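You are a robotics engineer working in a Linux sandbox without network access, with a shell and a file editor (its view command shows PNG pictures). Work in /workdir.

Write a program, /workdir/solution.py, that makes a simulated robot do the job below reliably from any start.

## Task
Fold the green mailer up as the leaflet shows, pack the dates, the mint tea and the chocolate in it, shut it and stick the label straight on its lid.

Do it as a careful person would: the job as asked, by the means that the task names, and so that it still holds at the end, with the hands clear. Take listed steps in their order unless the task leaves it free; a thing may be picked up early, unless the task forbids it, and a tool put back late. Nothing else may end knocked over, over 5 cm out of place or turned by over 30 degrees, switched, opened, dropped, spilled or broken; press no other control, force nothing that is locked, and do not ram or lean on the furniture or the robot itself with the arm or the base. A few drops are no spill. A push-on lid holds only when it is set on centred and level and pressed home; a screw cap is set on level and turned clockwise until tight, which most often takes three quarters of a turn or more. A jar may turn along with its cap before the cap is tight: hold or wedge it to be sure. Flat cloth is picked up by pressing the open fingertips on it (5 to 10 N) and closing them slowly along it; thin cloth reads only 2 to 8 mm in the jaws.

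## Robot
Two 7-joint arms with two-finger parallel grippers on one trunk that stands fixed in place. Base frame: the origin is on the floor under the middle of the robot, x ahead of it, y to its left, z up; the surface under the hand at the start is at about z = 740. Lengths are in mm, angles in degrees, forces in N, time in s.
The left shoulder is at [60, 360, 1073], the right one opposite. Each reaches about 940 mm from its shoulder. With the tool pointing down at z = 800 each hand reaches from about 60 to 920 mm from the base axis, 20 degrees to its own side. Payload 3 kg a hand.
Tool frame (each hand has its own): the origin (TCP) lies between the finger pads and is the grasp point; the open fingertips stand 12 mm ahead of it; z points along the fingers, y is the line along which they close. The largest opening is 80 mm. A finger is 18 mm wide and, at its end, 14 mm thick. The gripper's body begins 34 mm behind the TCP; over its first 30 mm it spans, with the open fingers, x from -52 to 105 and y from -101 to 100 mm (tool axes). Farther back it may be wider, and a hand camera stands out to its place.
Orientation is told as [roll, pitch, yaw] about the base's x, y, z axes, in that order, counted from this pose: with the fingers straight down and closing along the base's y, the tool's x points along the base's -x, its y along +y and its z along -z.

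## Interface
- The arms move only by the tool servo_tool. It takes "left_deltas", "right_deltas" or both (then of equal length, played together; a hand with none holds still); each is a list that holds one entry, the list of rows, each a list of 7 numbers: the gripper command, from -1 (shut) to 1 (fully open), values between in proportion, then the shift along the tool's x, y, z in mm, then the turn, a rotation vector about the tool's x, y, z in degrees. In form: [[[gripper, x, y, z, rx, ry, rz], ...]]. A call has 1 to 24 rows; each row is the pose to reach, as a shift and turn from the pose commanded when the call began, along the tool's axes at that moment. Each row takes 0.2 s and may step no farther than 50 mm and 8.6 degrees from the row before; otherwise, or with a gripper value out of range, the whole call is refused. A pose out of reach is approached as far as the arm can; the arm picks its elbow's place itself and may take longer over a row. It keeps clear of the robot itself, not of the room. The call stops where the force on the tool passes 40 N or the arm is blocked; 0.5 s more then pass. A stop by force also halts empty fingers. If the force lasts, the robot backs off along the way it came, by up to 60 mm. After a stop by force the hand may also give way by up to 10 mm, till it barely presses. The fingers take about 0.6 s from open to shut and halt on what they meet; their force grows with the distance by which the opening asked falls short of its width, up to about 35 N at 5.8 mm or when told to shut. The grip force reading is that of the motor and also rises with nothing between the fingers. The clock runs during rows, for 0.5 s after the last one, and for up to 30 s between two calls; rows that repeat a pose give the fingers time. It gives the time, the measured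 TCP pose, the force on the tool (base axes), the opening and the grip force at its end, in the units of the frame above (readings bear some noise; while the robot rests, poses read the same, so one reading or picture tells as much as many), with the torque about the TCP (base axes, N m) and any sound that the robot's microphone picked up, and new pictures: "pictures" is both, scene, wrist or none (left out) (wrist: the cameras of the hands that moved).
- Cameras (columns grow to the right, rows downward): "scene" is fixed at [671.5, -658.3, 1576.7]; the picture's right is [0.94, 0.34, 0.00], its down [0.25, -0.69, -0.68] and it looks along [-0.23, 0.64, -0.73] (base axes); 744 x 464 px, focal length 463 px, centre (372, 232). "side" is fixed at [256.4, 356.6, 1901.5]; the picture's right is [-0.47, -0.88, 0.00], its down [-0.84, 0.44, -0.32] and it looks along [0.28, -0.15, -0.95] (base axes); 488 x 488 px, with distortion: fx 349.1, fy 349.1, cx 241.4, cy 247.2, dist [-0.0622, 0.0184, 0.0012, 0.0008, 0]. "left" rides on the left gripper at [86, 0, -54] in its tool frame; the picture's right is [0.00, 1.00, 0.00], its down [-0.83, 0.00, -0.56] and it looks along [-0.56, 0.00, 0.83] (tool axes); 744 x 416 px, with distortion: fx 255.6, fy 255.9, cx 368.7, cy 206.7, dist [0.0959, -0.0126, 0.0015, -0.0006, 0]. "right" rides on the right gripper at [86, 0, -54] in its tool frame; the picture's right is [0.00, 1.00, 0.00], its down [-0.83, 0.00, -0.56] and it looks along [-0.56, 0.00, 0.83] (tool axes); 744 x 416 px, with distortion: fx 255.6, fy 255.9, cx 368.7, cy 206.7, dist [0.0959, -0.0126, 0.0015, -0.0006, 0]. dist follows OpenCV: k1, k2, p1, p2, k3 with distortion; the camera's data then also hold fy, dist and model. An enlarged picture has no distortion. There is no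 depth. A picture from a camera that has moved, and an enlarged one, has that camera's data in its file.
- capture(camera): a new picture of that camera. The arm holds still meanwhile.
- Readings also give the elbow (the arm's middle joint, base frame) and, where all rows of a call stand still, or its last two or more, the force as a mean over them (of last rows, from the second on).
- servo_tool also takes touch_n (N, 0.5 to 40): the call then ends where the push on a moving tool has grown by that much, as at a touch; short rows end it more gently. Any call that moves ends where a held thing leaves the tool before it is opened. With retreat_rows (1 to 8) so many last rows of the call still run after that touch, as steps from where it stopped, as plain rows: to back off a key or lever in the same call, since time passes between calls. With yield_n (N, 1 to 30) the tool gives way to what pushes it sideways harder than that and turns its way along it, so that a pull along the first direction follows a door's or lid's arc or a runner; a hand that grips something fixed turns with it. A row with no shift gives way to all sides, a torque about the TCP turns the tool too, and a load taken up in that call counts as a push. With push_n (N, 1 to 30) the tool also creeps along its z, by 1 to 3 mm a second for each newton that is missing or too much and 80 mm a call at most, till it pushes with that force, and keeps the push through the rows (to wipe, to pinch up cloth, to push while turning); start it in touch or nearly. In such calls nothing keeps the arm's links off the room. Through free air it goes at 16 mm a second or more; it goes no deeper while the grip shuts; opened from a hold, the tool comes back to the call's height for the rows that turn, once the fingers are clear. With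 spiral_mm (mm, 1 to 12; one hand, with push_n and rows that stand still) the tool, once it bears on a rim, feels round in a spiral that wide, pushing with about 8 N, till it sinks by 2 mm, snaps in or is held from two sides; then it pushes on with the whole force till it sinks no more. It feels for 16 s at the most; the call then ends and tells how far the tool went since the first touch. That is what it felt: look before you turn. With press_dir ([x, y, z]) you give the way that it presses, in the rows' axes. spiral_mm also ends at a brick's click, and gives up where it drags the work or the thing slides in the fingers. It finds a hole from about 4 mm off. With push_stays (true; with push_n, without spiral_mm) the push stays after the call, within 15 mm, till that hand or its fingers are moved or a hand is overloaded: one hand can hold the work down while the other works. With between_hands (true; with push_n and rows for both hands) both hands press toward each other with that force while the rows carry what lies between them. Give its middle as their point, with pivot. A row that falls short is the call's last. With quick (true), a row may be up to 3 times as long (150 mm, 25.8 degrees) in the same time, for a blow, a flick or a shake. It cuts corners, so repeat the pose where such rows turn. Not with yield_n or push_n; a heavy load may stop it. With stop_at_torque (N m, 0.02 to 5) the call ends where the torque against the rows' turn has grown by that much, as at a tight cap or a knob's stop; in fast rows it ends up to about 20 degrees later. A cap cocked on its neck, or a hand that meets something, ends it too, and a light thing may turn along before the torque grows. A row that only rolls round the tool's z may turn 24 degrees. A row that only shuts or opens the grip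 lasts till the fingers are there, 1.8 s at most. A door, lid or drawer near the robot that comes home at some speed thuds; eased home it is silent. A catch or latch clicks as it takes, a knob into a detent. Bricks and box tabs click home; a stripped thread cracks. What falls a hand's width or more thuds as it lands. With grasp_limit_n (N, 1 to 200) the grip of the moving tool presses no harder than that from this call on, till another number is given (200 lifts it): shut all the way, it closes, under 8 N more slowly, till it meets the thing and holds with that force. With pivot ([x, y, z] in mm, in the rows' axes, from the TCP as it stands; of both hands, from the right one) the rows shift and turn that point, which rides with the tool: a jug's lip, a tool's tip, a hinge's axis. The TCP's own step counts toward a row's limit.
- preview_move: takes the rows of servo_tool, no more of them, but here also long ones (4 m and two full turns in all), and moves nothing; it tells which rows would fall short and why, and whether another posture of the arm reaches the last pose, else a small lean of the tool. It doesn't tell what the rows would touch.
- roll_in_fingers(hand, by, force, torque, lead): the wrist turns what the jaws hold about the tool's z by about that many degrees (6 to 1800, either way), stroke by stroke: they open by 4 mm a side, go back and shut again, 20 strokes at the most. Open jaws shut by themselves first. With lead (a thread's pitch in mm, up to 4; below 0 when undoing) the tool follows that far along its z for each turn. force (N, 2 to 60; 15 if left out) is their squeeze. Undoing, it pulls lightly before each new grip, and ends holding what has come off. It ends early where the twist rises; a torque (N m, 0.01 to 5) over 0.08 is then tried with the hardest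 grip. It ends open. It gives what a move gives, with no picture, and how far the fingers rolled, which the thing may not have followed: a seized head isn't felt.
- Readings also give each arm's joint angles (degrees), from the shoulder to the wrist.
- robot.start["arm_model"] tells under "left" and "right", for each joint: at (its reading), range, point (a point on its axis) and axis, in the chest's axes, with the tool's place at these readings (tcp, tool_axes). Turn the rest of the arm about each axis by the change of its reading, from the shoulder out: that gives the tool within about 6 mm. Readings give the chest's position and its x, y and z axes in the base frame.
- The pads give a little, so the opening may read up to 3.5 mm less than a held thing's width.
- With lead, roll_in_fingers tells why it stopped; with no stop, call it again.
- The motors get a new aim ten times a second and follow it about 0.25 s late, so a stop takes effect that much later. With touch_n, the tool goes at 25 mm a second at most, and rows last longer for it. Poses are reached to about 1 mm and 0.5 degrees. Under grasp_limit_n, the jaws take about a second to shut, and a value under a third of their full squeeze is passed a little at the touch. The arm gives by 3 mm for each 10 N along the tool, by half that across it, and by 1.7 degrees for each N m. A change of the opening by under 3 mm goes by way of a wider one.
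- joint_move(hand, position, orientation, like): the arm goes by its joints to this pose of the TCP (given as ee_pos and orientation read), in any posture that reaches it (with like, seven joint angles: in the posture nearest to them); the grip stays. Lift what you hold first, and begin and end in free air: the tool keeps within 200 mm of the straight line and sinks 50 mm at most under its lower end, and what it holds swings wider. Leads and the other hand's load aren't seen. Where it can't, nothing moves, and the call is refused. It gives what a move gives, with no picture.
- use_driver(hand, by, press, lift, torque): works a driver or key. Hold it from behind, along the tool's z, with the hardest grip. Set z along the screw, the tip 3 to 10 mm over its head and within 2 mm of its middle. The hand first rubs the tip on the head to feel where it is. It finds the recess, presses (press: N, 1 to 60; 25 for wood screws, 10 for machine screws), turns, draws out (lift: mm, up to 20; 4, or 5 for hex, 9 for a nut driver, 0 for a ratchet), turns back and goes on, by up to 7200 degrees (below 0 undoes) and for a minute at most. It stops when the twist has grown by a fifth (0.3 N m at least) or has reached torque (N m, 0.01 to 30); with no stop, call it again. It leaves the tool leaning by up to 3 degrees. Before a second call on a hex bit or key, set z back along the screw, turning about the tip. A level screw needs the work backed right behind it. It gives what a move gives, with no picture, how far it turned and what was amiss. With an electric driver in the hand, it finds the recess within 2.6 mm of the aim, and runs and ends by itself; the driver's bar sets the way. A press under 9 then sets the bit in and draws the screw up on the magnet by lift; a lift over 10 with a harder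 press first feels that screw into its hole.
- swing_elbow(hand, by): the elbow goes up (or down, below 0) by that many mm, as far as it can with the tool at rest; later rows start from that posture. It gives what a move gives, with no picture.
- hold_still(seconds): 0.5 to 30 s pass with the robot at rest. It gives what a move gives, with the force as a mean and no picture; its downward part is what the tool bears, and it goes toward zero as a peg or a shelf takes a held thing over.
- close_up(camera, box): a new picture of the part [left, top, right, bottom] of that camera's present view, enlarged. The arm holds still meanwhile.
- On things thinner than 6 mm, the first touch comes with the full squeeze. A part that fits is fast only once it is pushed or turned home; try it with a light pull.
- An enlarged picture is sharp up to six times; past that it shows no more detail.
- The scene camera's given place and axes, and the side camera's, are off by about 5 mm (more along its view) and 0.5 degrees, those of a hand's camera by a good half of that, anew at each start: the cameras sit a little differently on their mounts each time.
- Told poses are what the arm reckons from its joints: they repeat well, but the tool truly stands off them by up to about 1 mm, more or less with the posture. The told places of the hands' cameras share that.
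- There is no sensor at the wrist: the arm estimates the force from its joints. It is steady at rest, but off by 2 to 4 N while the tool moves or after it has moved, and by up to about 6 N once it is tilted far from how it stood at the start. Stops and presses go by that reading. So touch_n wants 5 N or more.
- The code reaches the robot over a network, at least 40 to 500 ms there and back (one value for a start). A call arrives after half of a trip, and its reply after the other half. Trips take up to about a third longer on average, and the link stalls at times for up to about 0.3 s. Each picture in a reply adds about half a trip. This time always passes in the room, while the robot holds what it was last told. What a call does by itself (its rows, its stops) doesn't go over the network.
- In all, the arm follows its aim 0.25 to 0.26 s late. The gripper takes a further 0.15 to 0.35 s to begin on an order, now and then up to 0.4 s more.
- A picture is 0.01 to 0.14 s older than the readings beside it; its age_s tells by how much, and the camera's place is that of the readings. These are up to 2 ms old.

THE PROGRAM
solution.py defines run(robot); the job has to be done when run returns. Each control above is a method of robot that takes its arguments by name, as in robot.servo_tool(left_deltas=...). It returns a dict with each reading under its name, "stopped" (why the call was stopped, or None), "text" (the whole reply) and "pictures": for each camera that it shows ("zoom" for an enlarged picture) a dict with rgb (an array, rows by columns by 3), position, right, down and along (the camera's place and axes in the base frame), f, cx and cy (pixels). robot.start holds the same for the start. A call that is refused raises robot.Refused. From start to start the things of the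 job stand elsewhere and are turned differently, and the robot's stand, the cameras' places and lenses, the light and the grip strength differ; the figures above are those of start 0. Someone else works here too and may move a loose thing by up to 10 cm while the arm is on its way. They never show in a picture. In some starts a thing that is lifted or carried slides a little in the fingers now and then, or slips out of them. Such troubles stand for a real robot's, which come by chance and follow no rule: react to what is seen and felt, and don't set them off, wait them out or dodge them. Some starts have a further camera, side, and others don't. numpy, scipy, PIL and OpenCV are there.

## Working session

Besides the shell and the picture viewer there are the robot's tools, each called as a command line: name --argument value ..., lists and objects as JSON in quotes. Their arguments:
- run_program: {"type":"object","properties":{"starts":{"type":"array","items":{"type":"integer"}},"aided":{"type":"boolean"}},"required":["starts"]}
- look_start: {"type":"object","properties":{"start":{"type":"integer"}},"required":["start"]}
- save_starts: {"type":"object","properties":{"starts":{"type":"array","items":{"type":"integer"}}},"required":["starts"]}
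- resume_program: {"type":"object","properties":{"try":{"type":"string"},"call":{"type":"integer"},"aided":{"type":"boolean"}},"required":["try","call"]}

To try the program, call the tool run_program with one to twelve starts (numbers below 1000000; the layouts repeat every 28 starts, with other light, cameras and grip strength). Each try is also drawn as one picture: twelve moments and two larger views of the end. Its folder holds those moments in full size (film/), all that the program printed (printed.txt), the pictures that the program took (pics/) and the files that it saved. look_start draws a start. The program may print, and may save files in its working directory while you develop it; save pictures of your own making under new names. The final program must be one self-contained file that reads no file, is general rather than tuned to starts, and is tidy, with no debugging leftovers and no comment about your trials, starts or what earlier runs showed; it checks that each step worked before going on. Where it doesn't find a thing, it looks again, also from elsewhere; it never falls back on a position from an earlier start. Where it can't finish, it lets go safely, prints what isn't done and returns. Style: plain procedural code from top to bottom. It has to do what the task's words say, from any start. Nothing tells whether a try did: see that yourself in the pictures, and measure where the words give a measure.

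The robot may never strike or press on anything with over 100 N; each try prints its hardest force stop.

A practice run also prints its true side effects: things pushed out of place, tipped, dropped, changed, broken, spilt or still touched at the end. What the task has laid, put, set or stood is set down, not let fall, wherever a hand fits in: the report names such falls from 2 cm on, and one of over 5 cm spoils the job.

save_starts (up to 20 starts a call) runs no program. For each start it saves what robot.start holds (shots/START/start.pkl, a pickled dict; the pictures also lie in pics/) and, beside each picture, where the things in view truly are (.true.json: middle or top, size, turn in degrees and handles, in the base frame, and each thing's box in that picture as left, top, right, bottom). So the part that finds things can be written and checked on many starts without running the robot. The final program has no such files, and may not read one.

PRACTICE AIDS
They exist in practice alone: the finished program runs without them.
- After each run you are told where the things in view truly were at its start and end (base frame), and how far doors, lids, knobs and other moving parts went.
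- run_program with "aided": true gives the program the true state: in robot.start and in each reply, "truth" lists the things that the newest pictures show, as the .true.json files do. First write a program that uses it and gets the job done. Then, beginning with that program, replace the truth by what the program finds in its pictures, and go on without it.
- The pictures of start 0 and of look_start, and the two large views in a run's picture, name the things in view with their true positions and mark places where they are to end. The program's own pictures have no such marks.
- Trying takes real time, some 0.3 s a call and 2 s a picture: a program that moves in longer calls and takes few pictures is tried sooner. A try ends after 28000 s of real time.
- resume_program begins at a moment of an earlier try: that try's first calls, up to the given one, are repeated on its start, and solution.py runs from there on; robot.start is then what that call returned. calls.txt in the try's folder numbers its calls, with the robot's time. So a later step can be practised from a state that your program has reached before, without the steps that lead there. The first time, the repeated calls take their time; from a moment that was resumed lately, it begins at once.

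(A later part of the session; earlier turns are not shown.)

```bash
cd /workdir && cat src/60_fold.py
```

```text
# ---------------------------------------------------------------- folding
# A crease springs back by a third or more, so each is bent well past its angle and held for a while.

WALL_GRIP = 25  # a harder squeeze snaps a side wall shut with a jolt


def require(name, low, high=180):
    if not low <= known[name] <= high:
        raise Setback(f'the {name} stands at {known[name]:.0f} degrees')


def behind_wall(end, s, angle, radius, y, lx=0, skew=0, z=0.7):
    """A shut finger's flat back on the outside of the front (end -1) or back (end 1) wall."""
    cos, sin = unit(angle)
    return at(end * (WALL_X + radius * cos + HALF_CARD * sin), s * y, z + radius * sin, -s * (90 - skew),
              lx=lx, grip=FIST, point=(0, -s * end * BACK, 12))


def lift_by_edge(hand, end, length, y, skew, squeeze, top):
    """Lift a flat panel by pressing a finger against its cut edge and leading that up an arc."""
    def edge(angle, radius, z=0.7):
        return behind_wall(end, side_of(hand), angle, radius, y, -2 * end, skew, z)

    settle(hand, edge(0, length + 6, 110), edge(0, length + 6, 8))
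    go(hand, edge(0, length + 5, -0.8), edge(0, length - squeeze, -0.8), step=2)
    go(hand, *[edge(angle, length - squeeze) for angle in (3, 6, *range(10, top + 1, 10))], step=8)
    dwell(2)
    go(hand, edge(0.8 * top, length - squeeze / 2), edge(0.6 * top, length), edge(0.4 * top, length + 3),
       edge(0.4 * top, length + 15), step=10)
    park(hand, by(hand, z=90))


def raise_front_wall(attempt):
    def cost(choice):
        hand, y = choice
        s = side_of(hand)
        zones = [(-245, -120, s * (y - 22), s * (y + 22)), (-160, -120, s * y, s * (y + 105))]
        return (crowding(mailer()[:3, 3], known['yaw'], zones, [(hand, -145, s * y), (OTHER[hand], 110, -s * 35)])
                + y / 40 + SIDE[hand] * wrap(known['yaw'], 0, 180) / 50)

    if known['front'] < 33:
        hand, y = min([(hand, y) for hand in SIDE for y in (40, 65, 88)], key=cost)
        park(hand)
        s = side_of(hand)
        if s == SIDE[hand]:
            posture = {'lx': 38, 'point': (-7.5, 0, 11)}
        else:
            posture = {'yaw': 180 - s * 30, 'lx': 17.3, 'ly': -s * 10, 'point': (6.5, 0, 12)}
        press_on(OTHER[hand], 'base', 11, s * (y - 75), 3, 22, grip=80, **posture)
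        look()
        lift_by_edge(hand, -1, HEIGHT, y, 0, (8, 10, 7, 12)[attempt % 4], 80)
        let_go(OTHER[hand])
        look({'front': (0, 70)})
    require('front', 33)


def raise_back_wall(attempt):
    if known['back'] < 9:
        lay_out('wing')
        press_on('left', 'base', -20, 20, 3, 23, lx=14, grip=80)
        look()
        lift_by_edge('right', 1, 154, 126, 19, (5.3, 5.3, 6.5, 4.5)[attempt % 4], 50)
        look({'back': (0, 36), 'lid': (-9, 21)})
        let_go('left')
        look({'base': (0, 30)})
    require('back', 9)


def hold_left_flap():
    if 'left' not in rig.holds:
        lay_out('walls')
        press_on('left', 'flap', 0, 210, 3, 25, yaw=-90, ly=8, grip=72)


def fold_back_wall(attempt):
    """Lead the tuck flap's end over, slide down the lid and bend the back wall far forward."""
    def end(angle, out, z):
        x, up = (HEIGHT + LID_DEPTH + TUCK_DEPTH - 1) * unit(angle)
        return at(WALL_X + x + out, -50, up + z, 90, grip=FIST, point=(0, BACK, 12))

    def wall(angle, radius, lx):
        return behind_wall(1, -1, angle, radius, np.interp(radius, (80, 215), (-10, 50)), lx)

    hold_left_flap()
    look()
    start, top = known['back'] + 0.7 * known['lid'] + 0.3 * known['tuck'], 152 + 2 * attempt
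    over = [(90, 220, 0), (100, 220, 8), (110, 220, 16), (120, 220, 24), (130, 215, 30), (130, 80, 30), (130, 64, 28)]
    go('right', at(100, -200, 290, 90, grip=FIST), end(start, 12, 50), end(start, 12, -14))
    go('right', *[end(angle, -4 if angle < 60 else 0, -15) for angle in np.arange(start, 85, 10)],
       *[wall(*place) for place in over], step=13)
    go('right', *[wall(angle, 64, 22) for angle in (132, 136, 140)], step=3)
    go('right', *[wall(angle, 64, 22) for angle in (145, 150, 154, top)], step=1)
    dwell(8)
    back = [(148, 64, 22), (135, 64, 28), (130, 80, 30), (125, 150, 34), (120, 215, 28), *over[2::-1]]
    go('right', *[wall(*place) for place in back], end(80, 0, -15), end(76, 5, -15), step=13.5)
    park('right', by('right', z=55), at(60, -200, 280, 60))
    known.update(back=87.0, lid=1.0)
    look({'back': (60, 96), 'lid': (-2, 19), 'left back ear': (-45, 0), 'right back ear': (-45, 0)})
    require('back', 79)


def straighten_lid(attempt):
    """A lid that has kinked forward would be in the side flaps' way: pinch its wing and bend it back."""
    def pinch(grip, y=126, up=130, recline=0):
        return beside_lid(-1, 0, y, up, grip, lean=52, recline=recline)

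    if known['lid'] > 5:
        hold_left_flap()
        go('right', pinch(50, 200, 190), pinch(50), step=20)
        go('right', *[pinch(0)] * 5, *[pinch(0, recline=angle) for angle in np.linspace(0, 30 + 5 * attempt, 8)], wait=10)
        go('right', *[pinch(0, recline=angle) for angle in (24, 18, 12)], *[pinch(50, recline=12)] * 5)
        park('right', pinch(50, 200, 190, 12))
        known['lid'] = 0.0
        look({'back': (60, 96), 'lid': (-15, 18)})
    require('lid', -20, 5)


def fold_front_wall(attempt):
    def wall(angle, radius=60, out=0, z=0):
        cos, sin = unit(angle)
        return at(-(WALL_X + radius * cos + HALF_CARD * sin + out), -36, radius * sin + HALF_CARD * (1 - cos) + z,
                  lx=-12, grip=FIST, point=(-8.8, 0, 9.5))

    hold_left_flap()
    start = known['front']
    go('right', wall(start, HEIGHT, 16, 70), wall(start, HEIGHT, 10, -10))
    go('right', *[wall(angle, HEIGHT, -3, -12) for angle in np.arange(start, 75, 10)],
       *[wall(angle) for angle in (80, 90, 100, 110, 120, 130, 138)], step=6)
    go('right', wall(143), wall(148 + 4 * attempt), step=1)
    dwell(6)
    go('right', *[wall(angle) for angle in range(140, 60, -10)], step=13.5)
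    park('right', by('right', x=-10, y=-25, z=60))
    known.update(front=88.0)
    look({'front': (60, 102), 'left front ear': (-36, 0), 'right front ear': (-36, 0)})
    require('front', 83)


def fold_ears(attempt, hand):
    """Break each ear's crease between the fingers, then push both ears in together."""
    def fork(x, y, grip, z=11.3):
        return at(x, s * y, z, s * 90, ly=s * 52, grip=grip)

    s, ears = SIDE[hand], [f'{hand} front ear', f'{hand} back ear']
    hold_front_wall(OTHER[hand], hand)
    go(hand, at(-20, s * 230, 130, s * 20, ly=s * 25, grip=80), fork(-28, 185, 80, 60), fork(-28, 165, 80, 20))
    for end, ear in zip((-1, 1), ears):
        if known[ear] < 40:
            go(hand, fork(end * 42, 158, 80), fork(end * 42, 136, 80), fork(end * 28, 139, 80), step=8)
            closing = (141, 70), (141, 60), (140, 50), (139, 42), (138, 34), (136, 26), (134, 18), (131, 10)
            go(hand, *[fork(end * 28, y, grip) for y, grip in closing],
               fork(end * 24, 126, 10), fork(end * 20, 123, 10), wait=5)
            go(hand, *[fork(end * 20, 123, 36)] * 3, fork(end * 22, 158, 36), fork(end * 10, 158, 80), step=10)
            known[ear] = 27.0
    go(hand, fork(0, 185, 80, 50), step=13, wait=2)
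    look()
    go(hand, fork(0, 158, 80), fork(0, 132, 80), step=10)
    go(hand, *[fork(0, y, grip) for y, grip in ((130, 70), (128, 60), (125, 50), (121, 40), (116, 30), (83, 30))], step=4)
    go(hand, *[fork(0, 83, grip) for grip in (34, 38, 42, 46 + attempt)])
    dwell(5)
    go(hand, *[fork(0, 83, 30)] * 3, fork(0, 160, 30), fork(0, 190, 80, 70), step=15, wait=2)
    known.update(dict.fromkeys(ears, 88.0))
    look(dict.fromkeys(ears, (-30, 105)))
    for ear in ears:
        require(ear, 75)


def raise_side_wall(hand):
    """The holding hand lifts the mailer so that the other gets under the side flap and bends it up."""
    def under(angle, radius, z=0):
        cos, sin = unit(angle)
        return at(-30 if angle else -40, s * (WALL_Y + radius * cos + HALF_CARD * sin), z + radius * sin, s * 90,
                  ly=s * 52, grip=FIST, point=(6.5, 0, 12))

    s, holder, outer = SIDE[hand], OTHER[hand], f'{hand} outer'
    held, grasp = measured(holder), mailer() @ shift(*tip(holder))
    height = 30 if rig.latched else 39  # it sags until a side wall stiffens it
    lifted = shift(0, 0, height) @ grasp @ turn(s * 4, 5) @ np.linalg.inv(grasp) @ held, None
    settle(holder, lifted, step=8, swing=2)
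    go(holder, lifted)
    go(hand, under(0, 178, 100), under(0, 168, 40), step=20)
    go(hand, under(0, 162, 36), under(0, 138, 36), step=8)
    move({holder: [(shift(0, 0, 2) @ held, None)], hand: [under(20, 140)]}, step=5, swing=2)
    keep_pushing(holder, 18)
    go(hand, *[under(angle, 140 - angle / 10) for angle in (30, 40, 50, 60, 70, 78)], step=10)
    dwell(2)
    go(hand, *[under(angle, 135) for angle in (60, 50, 40, 30)], under(30, 175), step=13)
    park(hand, by(hand, z=70), y=280)
    known[outer] = 30.0
    look({outer: (0, 54), f'{hand} inner': (0, 45), 'back': (69, 93)})
    require(outer, 18)


def square_back_wall(hand, top):
    """Nudge the lid forward by its wing; the ear of a leaning back wall would be in the inner wall's way."""
    def behind_wing(angle, y=134, above=0):
        x, z = (WALL_X + HALF_CARD, above) + 118 * unit(angle)
        return at(x, s * y, z, s * 90, ly=s * 52, grip=FIST, point=(0, s * BACK, 12))

    s, start = SIDE[hand], known['back'] - 7
    go(hand, behind_wing(start, 190, 60), behind_wing(start), step=20)
    go(hand, behind_wing(top), step=4, wait=3)
    go(hand, behind_wing(85), behind_wing(85, 190, 60), step=13)
    park(hand, y=280)
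    look({'back': (69, 93)})
    require('back', 84)


def astride(hand, z, grip, y=100, lean=0, angle=90):
    """The fingers on both sides of a side wall that stands at an angle."""
    s = SIDE[hand]
    wall = mailer() @ shift(0, s * WALL_Y, 0) @ turn(x=s * (angle - 90))
    return at(np.interp(angle, (74, 90), (-20, -12)), s * (y - WALL_Y), z, ly=s * lean, grip=grip, frame=wall)


def curl_side_flap(hand):
    """Stand a straight side flap up with the back of a finger, and bend its upper half over the ears."""
    def push(y, z, ly=-2):
        return at(-18, s * y, z, ly=s * ly, grip=80, point=(0, -s * 55, 12))

    def end(angle, out, z):
        return push(*(WALL_Y + out, z) + np.linalg.norm(chord) * unit(angle))

    def rolled(curl):
        crest = (WALL_Y, HALF_CARD) + HEIGHT * unit(91) + 7 * unit(91 + curl / 2)
        return push(*crest + 50 * unit(91 + curl) + HALF_CARD * unit(1 + curl), ly=0)

    s = SIDE[hand]
    slopes = np.cumsum([known[f'{hand} {name}'] for name in ('outer', 'rim', 'inner')])
    chord = unit(slopes) @ (HEIGHT, 7, 69)
    start = np.degrees(np.arctan2(chord[1], chord[0]))
    go(hand, end(start, 12, 40), end(start, 12, -18))
    go(hand, *[end(angle, -3 if angle < 60 else 0, -19) for angle in np.arange(start, 85, 10)], rolled(0), step=8)
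    go(hand, *[rolled(curl) for curl in range(15, 106, 15)], step=5)
    go(hand, *[astride(hand, z, grip) for z, grip in ((55, 78), (45, 66), (38, 50), (36, 35), (36, 20), (37, 0))],
       step=3, wait=5, grasp_limit_n=WALL_GRIP)


def stand_curled_flap(hand):
    """Stand up a flap that has sprung open, and keep the outer finger on it while the inner one closes."""
    start = min(known[f'{hand} outer'], 90)
    go(hand, *[astride(hand, z, 56, 86, angle=start) for z in (150, 90)], step=20)
    go(hand, astride(hand, 62, 56, 86, angle=start),
       *[astride(hand, 62, 56, 76, angle=angle) for angle in np.linspace(start, 90, 6)], astride(hand, 42, 56, 76), step=4)
    for grip in range(48, 15, -8):
        go(hand, by(hand, grip=grip), astride(hand, 36, grip, 104 - grip / 2), step=2)
    go(hand, by(hand, grip=0), astride(hand, 37, 0), step=2, wait=3, grasp_limit_n=WALL_GRIP)


def latch_side_wall(hand):
    """Press the squeezed wall down until its tab clicks; rocking the hand outward lifts the tab over the base."""
    for lean, y, force in ((8, 102, 22), (12, 104, 28), (8, 107, 28), (15, 104, 30), (5, 109, 30)):
        if opening(hand) > 9.5:
            go(hand, astride(hand, 39, 0, y, lean), swing=3, wait=2)
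        go(hand, astride(hand, 39, 0, y), swing=3, wait=1)
        if opening(hand) < 6 or opening(hand) > 30:
            break
        if opening(hand) < 11:
            go(hand, astride(hand, 32, 0, y), step=2, grasp_limit_n=200)
            go(hand, by(hand), wait=10, push_n=force, grasp_limit_n=7)
            go(hand, by(hand, grip=16), wait=3, grasp_limit_n=WALL_GRIP)
            if rig.clicked:
                return
            settle(hand, by(hand, z=11), step=4)
            go(hand, astride(hand, 37, 0), wait=4)
    raise Setback('the tab did not click into its slot')


def roll_side_wall(attempt, hand):
    """Stand the side wall up, roll its inner wall in over the ears and press the tab into its slot."""
    s, folds = SIDE[hand], [f'{hand} {name}' for name in ('outer', 'rim', 'inner', 'front ear', 'back ear')]
    outer, rim, inner = folds[:3]
    hold_front_wall(OTHER[hand], hand)
    if known[outer] < 18:
        raise_side_wall(hand)
    if known['back'] < 85:
        square_back_wall(hand, 96 + attempt // 2)
    if known[rim] + known[inner] > 70:
        stand_curled_flap(hand)
    else:
        curl_side_flap(hand)
    if opening(hand) > 6:
        known.update({outer: 48.0, rim: 52.0, inner: 58.0})  # as it springs back if it is let go now
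    latch_side_wall(hand)
    settle(hand, by(hand, grip=40), astride(hand, 95, 40), step=13, grasp_limit_n=200)
    park(hand, by(hand, z=35))
    view, beside = picture(hand), out_of(mailer(), grid(range(-25, 26, 5), s * np.arange(116, 137, 4)))
    rig.clicked = False
    if sample(view, 'green', project(view, beside)).mean() > 0.3:
        raise Setback('the tab did not stay in its slot')
    known.update(dict.fromkeys(folds, 90.0))
    rig.latched += folds
    look()
```

```bash
cd /workdir && cat src/70_lid.py; cat mk.py; cat dev.py
```

```text
def beside_lid(s, behind, y, up, grip=FIST, roll=0, lean=90, point=TIP, recline=0):
    """The hand lies level beside the upright lid, `behind` its plane and `up` from the table along it."""
    slope = known['back'] + known['lid'] - recline
    x, z = lid_hinge() + (up - HEIGHT) * unit(slope) + behind * unit(slope - 90)
    return at(x, s * y, z, s * 90, lx=90 - slope - roll, ly=s * lean, grip=grip, point=point)


def lid_hinge():
    return (WALL_X, HALF_CARD) + HEIGHT * unit(known['back'])


def fold_wing(attempt, hand):
    def arc(angle):
        y, ahead = 52 * unit(angle) + HALF_CARD * unit(angle - 90)
        return beside_lid(s, -ahead, 92 + y, 130, lean=lean, point=(0, s * BACK, 12))

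    def finger(behind, y):
        return beside_lid(s, behind, y, 130, lean=lean)

    s, wing, lean = SIDE[hand], f'{hand} wing', 90 if hand == 'left' else 80
    if hand == 'left':
        hold_side_wall()
    else:
        hold_front_wall('left', 'right')
    go(hand, beside_lid(s, 30, 200, 240, lean=50), finger(30, 190), finger(28, 144), step=25)
    go(hand, *[arc(angle) for angle in range(0, 91, 10)], finger(-55, 80), finger(-48, 56), step=5)
    if hand == 'right':
        known.update(back=83.0, lid=1.0)  # the last push leans the back wall as far as its ears let it
    go(hand, finger(-22 + 2 * min(attempt, 2), 56), step=5)
    dwell(5)
    go(hand, finger(-50, 56), finger(-55, 100), finger(-55, 150), step=10)
    park(hand, by(hand, y=s * 50, z=60))
    known[wing] = 93.0
    look({wing: (60, 114)})
    require(wing, 91 - attempt)


def fold_tuck(attempt):
    """Pinch the tuck flap, break the lid's own crease with this long lever, then bend the flap."""
    def pinch(angle, y, grip, recline=0):
        up, ahead = 42 * unit(angle)
        return beside_lid(1, -ahead, y, HEIGHT + LID_DEPTH + up, grip, roll=angle, recline=recline)

    hold_side_wall()
    start = known['tuck']
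    go('left', at(0, 190, 200, grip=50), pinch(start, 150, 50), pinch(start, 62, 50), step=25)
    go('left', pinch(start, 62, 0), wait=3)
    if not attempt:
        go('left', *[pinch(start, 62, 0, recline) for recline in (8, 16, 23, 12, 0)], step=5)
    go('left', *[pinch(angle, 62, 0) for angle in np.linspace(start, 100, 17)])
    dwell(3)
    go('left', *[pinch(angle, 62, 0) for angle in range(96, 59, -6)], *[pinch(60, 62, 40)] * 4)
    go('left', pinch(60, 140, 40), step=13)
    park('left', by('left', y=60))
    known['tuck'] = 56.0
    look({'lid': (-18, 12), 'tuck': (0, 90), 'left wing': (-21, 9)})
    require('tuck', 42, 80)


def open_lid(attempt):
    """Bend the lid far back by its wing, to make room for the hand that packs."""
    def edge(angle, out=63.5, y=70):
        x, z = (60, 74) + 57 * unit(angle) + out * unit(angle + 90)
        return at(x, y, z, 90, lx=-angle, ly=90, grip=FIST, point=(-8.8, 0, 12))

    hold_side_wall()
    go('left', edge(83, 78, 150), step=25)
    go('left', edge(83, 78), step=13)
    go('left', *[edge(angle) for angle in (83, *range(70, -11, -10))], step=6)
    dwell(4)
    go('left', *[edge(angle) for angle in (0, 10, 20, 30)], edge(30, 80), edge(30, 80, 140), step=10)
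    park('left')
    known['lid'] = -60.0
    look({'lid': (-81, 24)})
    require('lid', -90, -48)


# ---------------------------------------------------------------- packing

GRIP_INSET = 16  # a good is taken this near to one end, so that its other end can dip to the box's floor
CARRY_HEIGHT = 135
SOFT_GRIP = 5


def floor_for(name):
    return 2 * HALF_CARD + GOODS_HEIGHT * list(GOODS).index(name)


def seek_good(name):
    """Look for a good from high up, at one place after the other."""
    for x, y in (room.places[name][:2, 3], (known['x'], known['y'] + 60), (500, 350), (620, 450)):
        settle('left', by('left', z=max(0, 200 - tip('left')[2])),
               at(np.clip(x, 420, 640), y, 260, -45, 14, -14, 80, frame=shift(0, 0, known['z'])))
        frame = find_good([picture('left')], name, (x, y), 260)
        if frame is not None:
            return frame
    raise Setback(f'the {name} was not found')


def over_good(name):
    """Bring the open hand down over a good until it stays put; gives its frame, with y toward the robot."""
    frame = room.places[name]
    for height in (130, 55, 55, 55, 55, 55):
        x, y = frame[:2, 3]
        bearing = np.degrees(np.arctan2(y - SHOULDER['left'][1], x - SHOULDER['left'][0]))
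        grasp = shift(x, y, known['z'] + BOARD_HEIGHT) @ turn(z=wrap(yaw_of(frame), bearing - 30, 180) + 90)
        way = [at(0, 25, up, -90, grip=80, frame=grasp) for up in (190, height)]
        near = np.linalg.norm(rig.aim['left'][:2, 3] - (x, y)) < 90
        settle('left', *(way[1:] if near else [by('left', z=max(0, 190 - tip('left')[2])), *way]))
        view = picture('left')
        found = find_good([view], name, (x, y), 130)
        frame = room.places[name] = seek_good(name) if found is None else found
        if all(abs(into(mailer(), frame[:3, 3])[:2]) < (WALL_X, WALL_Y + 30)):
            raise Setback(f'the {name} lies on the box')
        if height < 100 and np.linalg.norm(frame[:2, 3] - (x, y)) < 8 and found is not None:
            return shift(*frame[:3, 3]) @ turn(z=wrap(yaw_of(frame) + 90, yaw_of(grasp), 180)), view
    raise Setback(f'the {name} does not stay put')


def hemmed_in(view, name, grasp, y):
    """Whether another good lies where the fingers would go down beside this one."""
    xs = np.outer((-1, 1), GOODS[name][1] / 2 + np.arange(4, 24, 1.5))
    pixels = [project(view, out_of(grasp, grid(xs, y + np.arange(-12, 13, 2), z))) for z in (0, GOODS_HEIGHT)]
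    return any(np.minimum(*[sample(view, other, layer) for layer in pixels]).mean() > 0.02
               for other in GOODS if other != name)


def take_good(name, lean):
    """Grip a good by its near end, after pushing that out from between its neighbours if need be."""
    def finger(y, z, grip, ly=lean):
        return at(0, y, z, -90, ly=ly, grip=grip, frame=grasp)

    length, width = GOODS[name]
    y = length / 2 - GRIP_INSET
    grasp, view = over_good(name)
    push = next((push for push in range(0, 51, 10) if not hemmed_in(view, name, grasp, y + push)), 50)
    if push:
        go('left', finger(-length / 2 - 20, 50, FIST, 12), finger(-length / 2 - 20, 20, FIST, 12), step=13)
        go('left', finger(-length / 2 - 20, 4, FIST, 12), finger(push - length / 2 - 6, 4, FIST, 12), step=5, touch_n=9)
        go('left', finger(push - length / 2 - 15, 4, FIST, 12), finger(push - length / 2 - 15, 55, FIST, 12), step=13)
        grasp, view = over_good(name)
        if hemmed_in(view, name, grasp, y):
            raise Setback(f'there is no room for the fingers beside the {name}')
    go('left', finger(y, 24, width + 12), step=13, wait=2)
    feel('left', finger(y, 0 if push else -BOARD_HEIGHT, None))
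    floor = tip('left')[2] - BOARD_HEIGHT
    if floor > 6:
        raise Setback(f'the fingers met something beside the {name}')
    z = 4 if floor > -4 else 4 - BOARD_HEIGHT
    go('left', finger(y, z, None), finger(y, z, 0), wait=7, grasp_limit_n=SOFT_GRIP)
    rig.carried = width, finger(y, CARRY_HEIGHT - BOARD_HEIGHT, None), finger(y, z, None)
    check_grip(name)
    go('left', finger(y, 20, 0), rig.carried[1], step=20)
    check_grip(name)


def check_grip(name):
    if abs(opening('left') - GOODS[name][1]) > 8:
        raise Setback(f'the {name} is not in the fingers')


def look_into_box(name):
    """Where a good lies in the mailer's frame, as seen from straight above the left wall."""
    settle('left', by('left', z=max(0, 150 - tip('left')[2])), at(-5, 45, 170, -90, ly=-22, grip=80))
    frame = find_good([picture('left')], name, out_of(mailer(), (0, 60, 0))[:2], 170, floor_for(name))
    if frame is None:
        return np.inf, np.inf
    room.places[name] = frame
    return into(mailer(), frame[:3, 3])[:2]


def set_right(name):
    """Tells whether a good lies in the box, after laying it flat and dragging it out of the flaps' way."""
    def sweep(beyond, z):  # along the top of the left wall, toward the side where the good's foot stands
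        return at(np.clip(x, -20, 15), 100 + (beyond if y > 100 else -beyond), z, lx=-15, grip=FIST)

    def fingertip(x, y, z):  # the hand is rolled so that one finger reaches deep into the box
        return at(np.clip(x, -22, 22), y + 25, z, ly=-30, grip=80, point=(0, -54, 12))

    x, y = look_into_box(name)
    if abs(x) < 70 and 45 < y < 160:
        go('left', sweep(-60, 140), step=25)
        go('left', sweep(-60, 82), sweep(50, 82), step=5)
        x, y = look_into_box(name)
    for _ in range(4):
        if abs(x) > WALL_X or abs(y) > 45:
            return False
        if x > -15 and abs(y) + GOODS[name][0] / 2 < 82:
            break
        above = floor_for(name) + GOODS_HEIGHT + 6
        settle('left', fingertip(x, y, 130), fingertip(x, y, 90), step=25)
        feel('left', fingertip(x, y, above), step=5)
        go('left', *[by('left')] * 10, by('left', 5 - x, -y), step=4, push_n=6, press_dir=downward('left'))
        x, y = look_into_box(name)
    return True


def pack(attempt, name):
    """Lay a good on the stack in the box; the hand's body comes to just above the walls."""
    def put(z, grip=0):
        return at(3, length / 2 - GRIP_INSET, z, -90, grip=grip)

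    layer, (length, width) = list(GOODS).index(name), GOODS[name]
    if known['lid'] > -35:
        open_lid(attempt)
    hold_side_wall()
    if attempt and set_right(name):
        return
    take_good(name, (15, 6, 0)[layer])
    go('left', at(0, 220, CARRY_HEIGHT, -90), step=25)
    approach('left', lambda: [put(CARRY_HEIGHT)], step=20)
    check_grip(name)
    go('left', put(100), step=13)
    go('left', put((36, 36, 40)[layer]), step=5, touch_n=15)
    check_grip(name)
    rig.carried = None
    go('left', by('left', grip=width + 7), wait=5)
    go('left', put(100, None), step=8, grasp_limit_n=200)
    if not set_right(name):
        raise Setback(f'the {name} is not in the box')


# ---------------------------------------------------------------- shutting

def lead_lid_in():
    """Raise the lid, take lid and tuck flap as a roof between the fingers and lead the flap into the box."""
    def hinge(angle):
        return np.array([np.interp(angle, (20, 80), (60, 50)), HEIGHT + HALF_CARD])

    def peg(angle, y=72, above=0):
        x, z = hinge(angle) + 78 * unit(angle) + np.interp(angle, (10, 30, 80, 105), (13, 17, 17, 11)) * unit(angle - 90)
        return at(x, y, z + above, 90, lx=np.interp(angle, (25, 100), (0, 75)), ly=90, grip=FIST)

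    def roof(angle, below_ridge, roll, lean=90):
        x, z = hinge(angle) + (LID_DEPTH - below_ridge) * unit(angle) + HALF_CARD * unit(angle - 90)
        return at(x, 66, z, 90, lx=roll, ly=lean, grip=54, point=(-8.8, -27, 12))

    hold_side_wall()
    go('left', at(20, 160, 200, grip=FIST), peg(10, 140, 100), peg(10, 125), step=25)
    go('left', *[peg(angle) for angle in range(10, 111, 10)], step=10)
    go('left', roof(105, 20, 75), step=5, wait=1)
    known.update(back=89.0, lid=10.0)
    look({'lid': (-12, 24)})
    go('left', *[roof(*place) for place in ((108, 20, 50), (111, 22, 29), (116, 30, 17), (122, 38, 7), (128, 46, -3),
                                            (133, 50, -7), (140, 51, -12), (147, 52, -16), (153, 52, -18))], step=3, swing=5)
    go('left', roof(158, 46, -14, 88), roof(164, 40, -6, 85), roof(170, 38, 0, 82), step=2)
    del rig.holds['right']
    settle('right', by('right', z=15), by('right', y=-40, z=60), step=13)


def shut_lid(attempt):
    """The right hand takes the lid over from the left one and presses it home."""
    if known['lid'] < 60:
        lead_lid_in()
    go('right', at(-40, -100, 160, grip=FIST), at(-40, -60, 160, 90), at(-38, -20, 115, 90), step=25)
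    go('right', at(-38, -20, 84, 90), step=3, touch_n=20)
    go('left', by('left', z=20), by('left', y=100, z=90), step=20)
    go('right', by('right'), wait=20, push_n=14)
    park('left')
    go('right', by('right', z=20), step=1.5)
    park('right', by('right', z=60))
    known.update(lid=91.0, tuck=88.0)
    look({'back': (90, 90), 'lid': (40, 94)})
    require('lid', 81)
    known.update(lid=91.0, tuck=88.0)
    rig.latched += ['back', 'tuck', 'left wing', 'right wing']

"""mk.py final | [stop=N] [tries=N] [from=RUN:STEP]"""
import sys,glob,pickle,zlib,base64,numpy as np
a=dict(x.split('=') for x in sys.argv[1:] if '=' in x)
s=''.join(open(f).read() for f in sorted(glob.glob('/workdir/src/*.py')))
if 'final' not in sys.argv:
    st=None
    if 'from' in a:
        r,k=a['from'].split(':'); d=sorted(glob.glob(f'/workdir/runs/{r}*'))[0]; x=pickle.load(open(f'{d}/state{k}.pkl','rb'))
        x['room']={k:(v.round().astype(np.int16) if isinstance(v,np.ndarray) and v.ndim==2 and v.size>100 else v) for k,v in x['room'].items()}
        st=base64.b64encode(zlib.compress(pickle.dumps(x))).decode(); print('resume',d.split('/')[-1],'call',x['n'])
    s+=open('/workdir/dev.py').read()+f"_STOP={a.get('stop',99)}; _TRIES={a.get('tries',9)}; _STATE={st!r}\n"
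    if 'add' in a: s+=open(a['add']).read()
open('/workdir/solution.py','w').write(s); compile(s,'solution.py','exec')

# ======== DEV WRAPPER ========
import pickle as _pk, json as _js, time as _tm, builtins as _bi, traceback as _tb, base64 as _b64, zlib as _zl
_D=SimpleNamespace(n=0,T={},seen=set(),L=open('log.txt','w',buffering=1),V=open('views.pkl','wb'),TR=open('trace.jsonl','w',buffering=1),k=0,step=0,views=[],fresh={},nv=0)
def print(*a): _bi.print(' '.join(map(str,a)).replace('out of reach, approached as far as the arm can','OOR').replace('the force on the tool passed its limit','FORCE').split('; the commanded')[0].split(' (the readings')[0][:230 if 'Not done' not in a[0] else 50],file=_D.L)
_NAME={'base':'-','front':'front wall','back':'back wall','lid':'lid','tuck':'tuck flap'}
for _h in SIDE: _NAME.update({f'{_h} front ear':f'{_h} front ear',f'{_h} back ear':f'{_h} back ear',f'{_h} wing':f'{_h} lid wing',f'{_h} outer':f'{_h} outer wall',f'{_h} rim':f'{_h} wall top',f'{_h} inner':f'{_h} inner wall'})
_sh=lambda n:''.join(w[0] for w in n.split()).upper()
class _Spy:
    def __init__(s,r): s.r=r; s.Refused=r.Refused; s.start=r.start
    def __getattr__(s,name):
        def call(**kw):
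            r=getattr(s.r,name)(**kw); _D.n+=1
            t=r.get('truth') or []; t=t['things'] if isinstance(t,dict) else t
            if name in('capture','close_up'): _D.fresh.update({x['name']:x for x in t})
            else: _D.fresh={x['name']:x for x in t}
            _D.T.update(_D.fresh)
            if 'left_ee_pos' in r and name!='capture':
                w=[f'{f.name}:{f.lineno}' for f in _tb.extract_stack() if 'solution' in f.filename and f.name not in('go','move','call','run','perform','settle','<module>')]
                _bi.print(_js.dumps(dict(n=_D.n,step=_D.step,where=w,known={k:round(float(known[k]),1) for k in('x','y','z','yaw')},**{k:v for k,v in r.items() if k not in('pictures','arm_model','text','n')}),default=lambda a:np.asarray(a).tolist()),file=_D.TR)
                if r.get('stopped') or 'out of reach' in r['text']: print(f'  ![{_D.n}]',w,str(r.get('stopped') or [l for l in r['text'].split('\n') if 'reach' in l])[:200])
                if r.get('heard'): print(f'  heard[{_D.n}]',w[-1:],r['heard'])
            return r
        return call
_picture=picture
def picture(hand):
    v=_picture(hand); v.id=_D.nv; _D.nv+=1
    s={**v.shot,'rgb':cv2.imencode('.png',np.asarray(v.shot['rgb']))[1]}
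    _pk.dump(('view',v.id,dict(hand=hand,shot=s,hands=v.hands,truth=dict(_D.fresh),n=_D.n,step=_D.step,known=dict(known))),_D.V); _D.V.flush(); return v
def _cmp(tag,names=()):
    T=_D.fresh; m=T.get('green mailer'); s=f'  [{_D.n}] v{_D.nv-1} {tag} ({known["x"]:.0f},{known["y"]:.0f},{known["yaw"]:.0f})'
    if m: s+=f' err({known["x"]-m["centre"][0]:.1f},{known["y"]-m["centre"][1]:.1f},{wrap(known["yaw"]-m["yaw"]-90):.1f})'+(f' tilt{m["tilt"]}' if m['tilt'] else '')
    for n,k in _NAME.items():
        t=T.get('green mailer '+k)
        if n in names or (t and abs(t['now']-known[n])>4 and 'rim' not in n): s+=f' {_sh(n)}={known[n]:.0f}'+(f'/{t["now"]:.0f}' if t else '')
    print(s)
_measure=measure
def measure(views,values,doubts):
    r=_measure(views,values,doubts); _D.q.append(f'{min(r.quality,.99):.2f}'[1:]+'('+str(int(r.merit))+''.join(' '+_sh(n) for n in r.misfits[:4])+')'); return r
_look=look
def look(doubts=None,*a,**k):
    before=dict(known); _D.q=[]
    try: _look(doubts,*a,**k)
    finally:
        _pk.dump(('look',_D.nv-1,dict(before=before,after=dict(known),doubts=doubts,kw=k,latched=list(rig.latched),truth=dict(_D.fresh),step=_D.step)),_D.V); _D.V.flush()
        _cmp('q'+'>'.join(map(str,_D.q)),doubts or ())
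_fit_label=fit_label
def fit_label(views,frame,spread):
    _pk.dump(('label',_D.nv-1,dict(ids=[v.id for v in views],frame=frame,spread=spread,known=dict(known))),_D.V)
    r=_fit_label(views,frame,spread); t=_D.fresh.get('label')
    print(f'  label v{_D.nv-1}',np.round(r[0],1).tolist(),t and ('err',np.round(out_of(r[1],(LABEL_PINCH,0,0))-t['centre'],1).tolist(),round(yaw_of(r[1])-t['yaw']-90,1))); return r
_find_good=find_good
def find_good(views,name,*a):
    r=_find_good(views,name,*a); t=_D.fresh.get(name) or _D.T.get(name)
    if r is None: print(f'  {name} v{_D.nv-1} NONE',t and t['centre'])
    elif t:
        e=np.r_[r[:3,3]+[0,0,8]-t['centre'],wrap(yaw_of(r)-t['yaw'],0,180)]
        if abs(e).max()>2.5: print(f'  {name} v{_D.nv-1} err',e.round(1).tolist())
    return r
_perform=perform
def perform(what,tries,step,*a):
    _pk.dump(dict(n=_D.n,step=_D.step,known=known,room=vars(room),rig={k:v for k,v in vars(rig).items() if k not in('robot','reply')}),open(f'state{_D.step}.pkl','wb'))
    print(f'#{_D.step} [{_D.n}] t={rig.reply["clock"]:.0f} {what}')
    r=_perform(what,min(tries,_TRIES),step,*a); _D.step+=1; _truth(); return r
_D.last={}; _D.sc=[]
def _truth():
    if not _D.T: return
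    rig.robot.capture(camera='scene'); o=[]; _D.sc.append(_D.n); _js.dump(_D.sc,open('scenes.json','w'))
    for n,k in _NAME.items():
        t=_D.T.get('green mailer '+k)
        if t and abs(t['now']-_D.last.get(n,0))>2.5: _D.last[n]=t['now']; o.append(f'{_sh(n)}={t["now"]:.0f}')
    if o: print('  T',*o)
_clear=clear_away
def clear_away(): _truth(); _clear()
_run=run; _PATCH=lambda:None
def run(robot):
    if _STATE and robot.start['clock']>5:
        s=_pk.loads(_zl.decompress(_b64.b64decode(_STATE))); known.update(s['known']); vars(room).update(s['room']); vars(rig).update(s['rig']); _D.n=s['n']; _D.step=s['step']; _PATCH()
        rig.robot,rig.reply=_Spy(robot),robot.start
        for st in STEPS[_D.step:_STOP]:
            if not perform(*st): print('GAVE UP'); break
    else:
        STEPS[:]=STEPS[:_STOP]; _run(_Spy(robot))
    print('END t=',rig.reply['clock'])
```

```bash
cd /workdir && ls runs | tail -15; grep -n -A40 '^#22' runs/080_start102614/log.txt | cut -c1-220; cat tr.py vw.py; python3 tr.py 080_start102614 531 556
```

```text
077_start97964
078_start97964
079_start97964
080_start102614
080_start406553
080_start455264
080_start48429
080_start500976
080_start672825
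080_start680047
080_start690412
080_start706207
080_start725677
080_start739159
080_start774961
129:#22 [531] t=1251 sticking the label on
130-  [533] v139 q.91(321) (496,-39,-3) err(0.9,0.5,-0.1) RI=90/85
131-  label v140 [-0.9, -0.4, 0.4, -0.0, -0.0, 1.0] ('err', [0.3, 1.0, 0.4], np.float64(0.0))
132-  label v141 [-0.1, -0.9, 1.4, 0.0, -0.0, 0.0] ('err', [0.5, 0.1, 1.7], np.float64(0.0))
133-Setback in sticking the label on: the label is not where it should be
134-  [554] v144 q.90(298) (496,-38,-3) err(0.9,0.8,-0.1) RI=90/85
135-  [556] v146 q.91(307) (496,-38,-3) err(1.0,0.9,-0.1) RI=90/85
136-  label v147 [1.3, -1.0, -0.1, -0.0, 0.0, 3.4] ('err', [45.9, 14.9, -130.2], np.float64(-84.6))
137-Setback in sticking the label on: the label is not where it should be
138-  [570] v150 q.88(240) (496,-38,-3) err(0.8,0.5,-0.1) RI=90/85
139-  [572] v152 q.88(236) (496,-38,-3) err(0.8,0.5,-0.1) RI=90/85
140-  label v153 [0.5, 0.9, -0.0, 0.0, 0.0, 1.6] ('err', [46.2, 19.5, -132.1], np.float64(-84.4))
141-Setback in sticking the label on: the label is not where it should be
142-  ![585] ['clear_away:1713', 'clear_away:1609', 'let_go:789', 'park:770', 'raise_elbow:257'] ['right hand OOR: row 1']
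143-  [588] v156 q.90(263) (496,-38,-3) err(0.9,0.7,-0.1) RI=90/85
144-  [590] v158 q.90(253) (496,-38,-3) err(0.9,0.7,-0.1) RI=90/85
145-  label v159 [0.7, -1.7, -0.0, 0.0, 0.0, 2.8] ('err', [45.8, 23.4, -131.1], np.float64(3.8))
146-Setback in sticking the label on: the label is not where it should be
147-Not done: sticking the label on; pressing the labe
148-END t= 1408.3
"""tr.py RUN a b: readings of calls a..b"""
import sys,json,glob
d=sorted(glob.glob(f'/workdir/runs/{sys.argv[1]}*'))[0]
for l in open(d+'/trace.jsonl'):
    t=json.loads(l)
    if int(sys.argv[2])<=t['n']<=int(sys.argv[3]):
        r=lambda v:[round(x) for x in v]
        print(t['n'],t['clock'],t['where'][-2:],*[f"{h[0]}{r(t[h+'_ee_pos'])} F{r(t[h+'_contact_force'])} w{t[h+'_grip_width']}" for h in('left','right')],(t['stopped'] or '')[:40])
"""vw.py RUN id id ...: wrist views to pics/a.png"""
import sys,glob,pickle,cv2,numpy as np
d=sorted(glob.glob(f'/workdir/runs/{sys.argv[1]}*'))[0]; ids=[int(x) for x in sys.argv[2:]]; f=open(d+'/views.pkl','rb'); V={}
while 1:
    try: k,i,x=pickle.load(f)
    except EOFError: break
    if k=='view' and i in ids:
        im=cv2.imdecode(x['shot']['rgb'],1)[...,::-1].copy(); cv2.putText(im,f"v{i} {x['hand']} [{x['n']}]",(5,20),0,.6,(0,0,255),2); V[i]=im
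ims=[V[i] for i in ids]
if len(ims)%2: ims.append(ims[0]*0)
o=np.vstack([np.hstack(ims[i:i+2]) for i in range(0,len(ims),2)]); cv2.imwrite('/workdir/pics/a.png',cv2.resize(o,None,fx=.85,fy=.85,interpolation=cv2.INTER_AREA))
534 1259.2 ['stick_label:1527'] l[573, 41, 920] F[-1, 0, -1] w79.5 r[463, -240, 915] F[0, 2, 0] w79.9 
535 1262.2 ['stick_label:1528', 'take_label:1497'] l[574, 42, 920] F[2, 2, -1] w79.5 r[550, -469, 957] F[0, 0, 1] w79.9 
537 1266.8 ['stick_label:1528', 'take_label:1507'] l[574, 42, 920] F[-3, 2, 0] w79.5 r[490, -541, 878] F[-1, 1, 2] w23.7 
539 1269.2 ['stick_label:1528', 'take_label:1509'] l[574, 42, 920] F[-1, 2, -1] w79.5 r[495, -532, 827] F[0, 1, 1] w23.7 
540 1271.7 ['stick_label:1528', 'take_label:1510'] l[574, 41, 920] F[2, 2, 0] w79.5 r[510, -500, 824] F[0, -1, 1] w23.7 
541 1275.9 ['stick_label:1528', 'take_label:1511'] l[574, 41, 920] F[-1, 0, 0] w79.5 r[509, -500, 848] F[0, 1, 1] w4.4 
542 1278.1 ['stick_label:1528', 'take_label:1512'] l[574, 41, 920] F[0, 1, 0] w79.5 r[508, -505, 908] F[0, 1, -1] w4.4 
543 1283.8 ['stick_label:1529'] l[574, 41, 920] F[1, 1, -2] w79.5 r[493, -86, 882] F[2, 1, 1] w4.4 
544 1284.8 ['stick_label:1529'] l[574, 41, 920] F[1, 1, 0] w79.5 r[493, -86, 882] F[2, 1, 1] w4.4 
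547 1287.3 ['clear_away:1609', 'let_go:783'] l[574, 41, 920] F[1, 1, 0] w79.5 r[493, -86, 882] F[1, 2, 0] w4.4 
548 1290.3 ['clear_away:1609', 'let_go:788'] l[600, 66, 1022] F[0, 0, -1] w79.5 r[493, -86, 882] F[2, 1, 0] w4.4 
549 1295.0 ['let_go:789', 'park:769'] l[483, 164, 921] F[0, 1, 3] w79.5 r[493, -86, 882] F[0, 0, 2] w4.4 
550 1296.6 ['clear_away:1609', 'let_go:783'] l[483, 164, 921] F[1, 1, 1] w79.5 r[493, -86, 882] F[0, 0, 3] w17.8 
551 1299.6 ['clear_away:1609', 'let_go:788'] l[483, 164, 921] F[1, -1, 1] w79.5 r[450, -144, 952] F[0, 1, 0] w17.8 
552 1303.1 ['let_go:789', 'park:769'] l[483, 164, 921] F[0, 1, 0] w79.5 r[462, -242, 922] F[0, 0, 0] w79.9 
```

```bash
cd /workdir && python3 vw.py 080_start102614 141 142 144 147; cat t_lb.py; ls x; cat x/lab*.py 2>/dev/null | head -50
```

```text
exec(open('/workdir/ld.py').read())
import os
ims=[]
for run in sorted(glob.glob('/workdir/runs/'+sys.argv[1])):
    run=os.path.basename(run); R=records(run); V={i:d for k,i,d in R if k=='view'}; o=[]
    for k,i,d in [r for r in R if r[0]=='label'][:4]:
        vs=[mkview(V[j]) for j in d['ids']]; known.update(d['known']); t=vs[-1].truth.get('label')
        values = {**known, 'label': d['frame'], **dict.fromkeys(LABEL_SHIFT, 0.0)}
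        values = fit(LABEL, vs, values, dict(zip(LABEL_SHIFT, d['spread'])), (24, 16, 10, 6, 4, 3))
        h,c=agreement(LABEL,vs,values,3); P=label_poses(values)[0]; f=match(LABEL,vs[0],values,4)
        e=t and np.r_[out_of(P,(LABEL_PINCH,0,0))[:2]-t['centre'][:2],yaw_of(P)-t['yaw']-90].round(1).tolist()
        o.append(f'{h[0]:.0f}/{c[0]:.0f} b{f.offset[f.strength>0].mean():.1f} {e}'.replace(', ',','))
        if len(o)==3:
            p=project(vs[0],P[:3,3]+0,values).astype(int); s=np.s_[max(0,2*p[1]-150):max(0,2*p[1]-150)+300,2*p[0]-150:2*p[0]+150]
            ims+=[draw(vs[0],values,LABEL,2)[s],draw(vs[0],None,LABEL,2,'white')[s]]
    if o: print(run[2:].replace('_start',':'),*o,sep=' | ')
tile(ims,6,.7)
a.py
a1.py
a2.py
col.pkl
col.py
drop.py
e.py
edge.py
force.py
hold.py
jump.py
kink.py
latch.py
lidset.py
moved.py
p.py
p68.py
slipv.py
slow.py
t1.py
tf1.py
```

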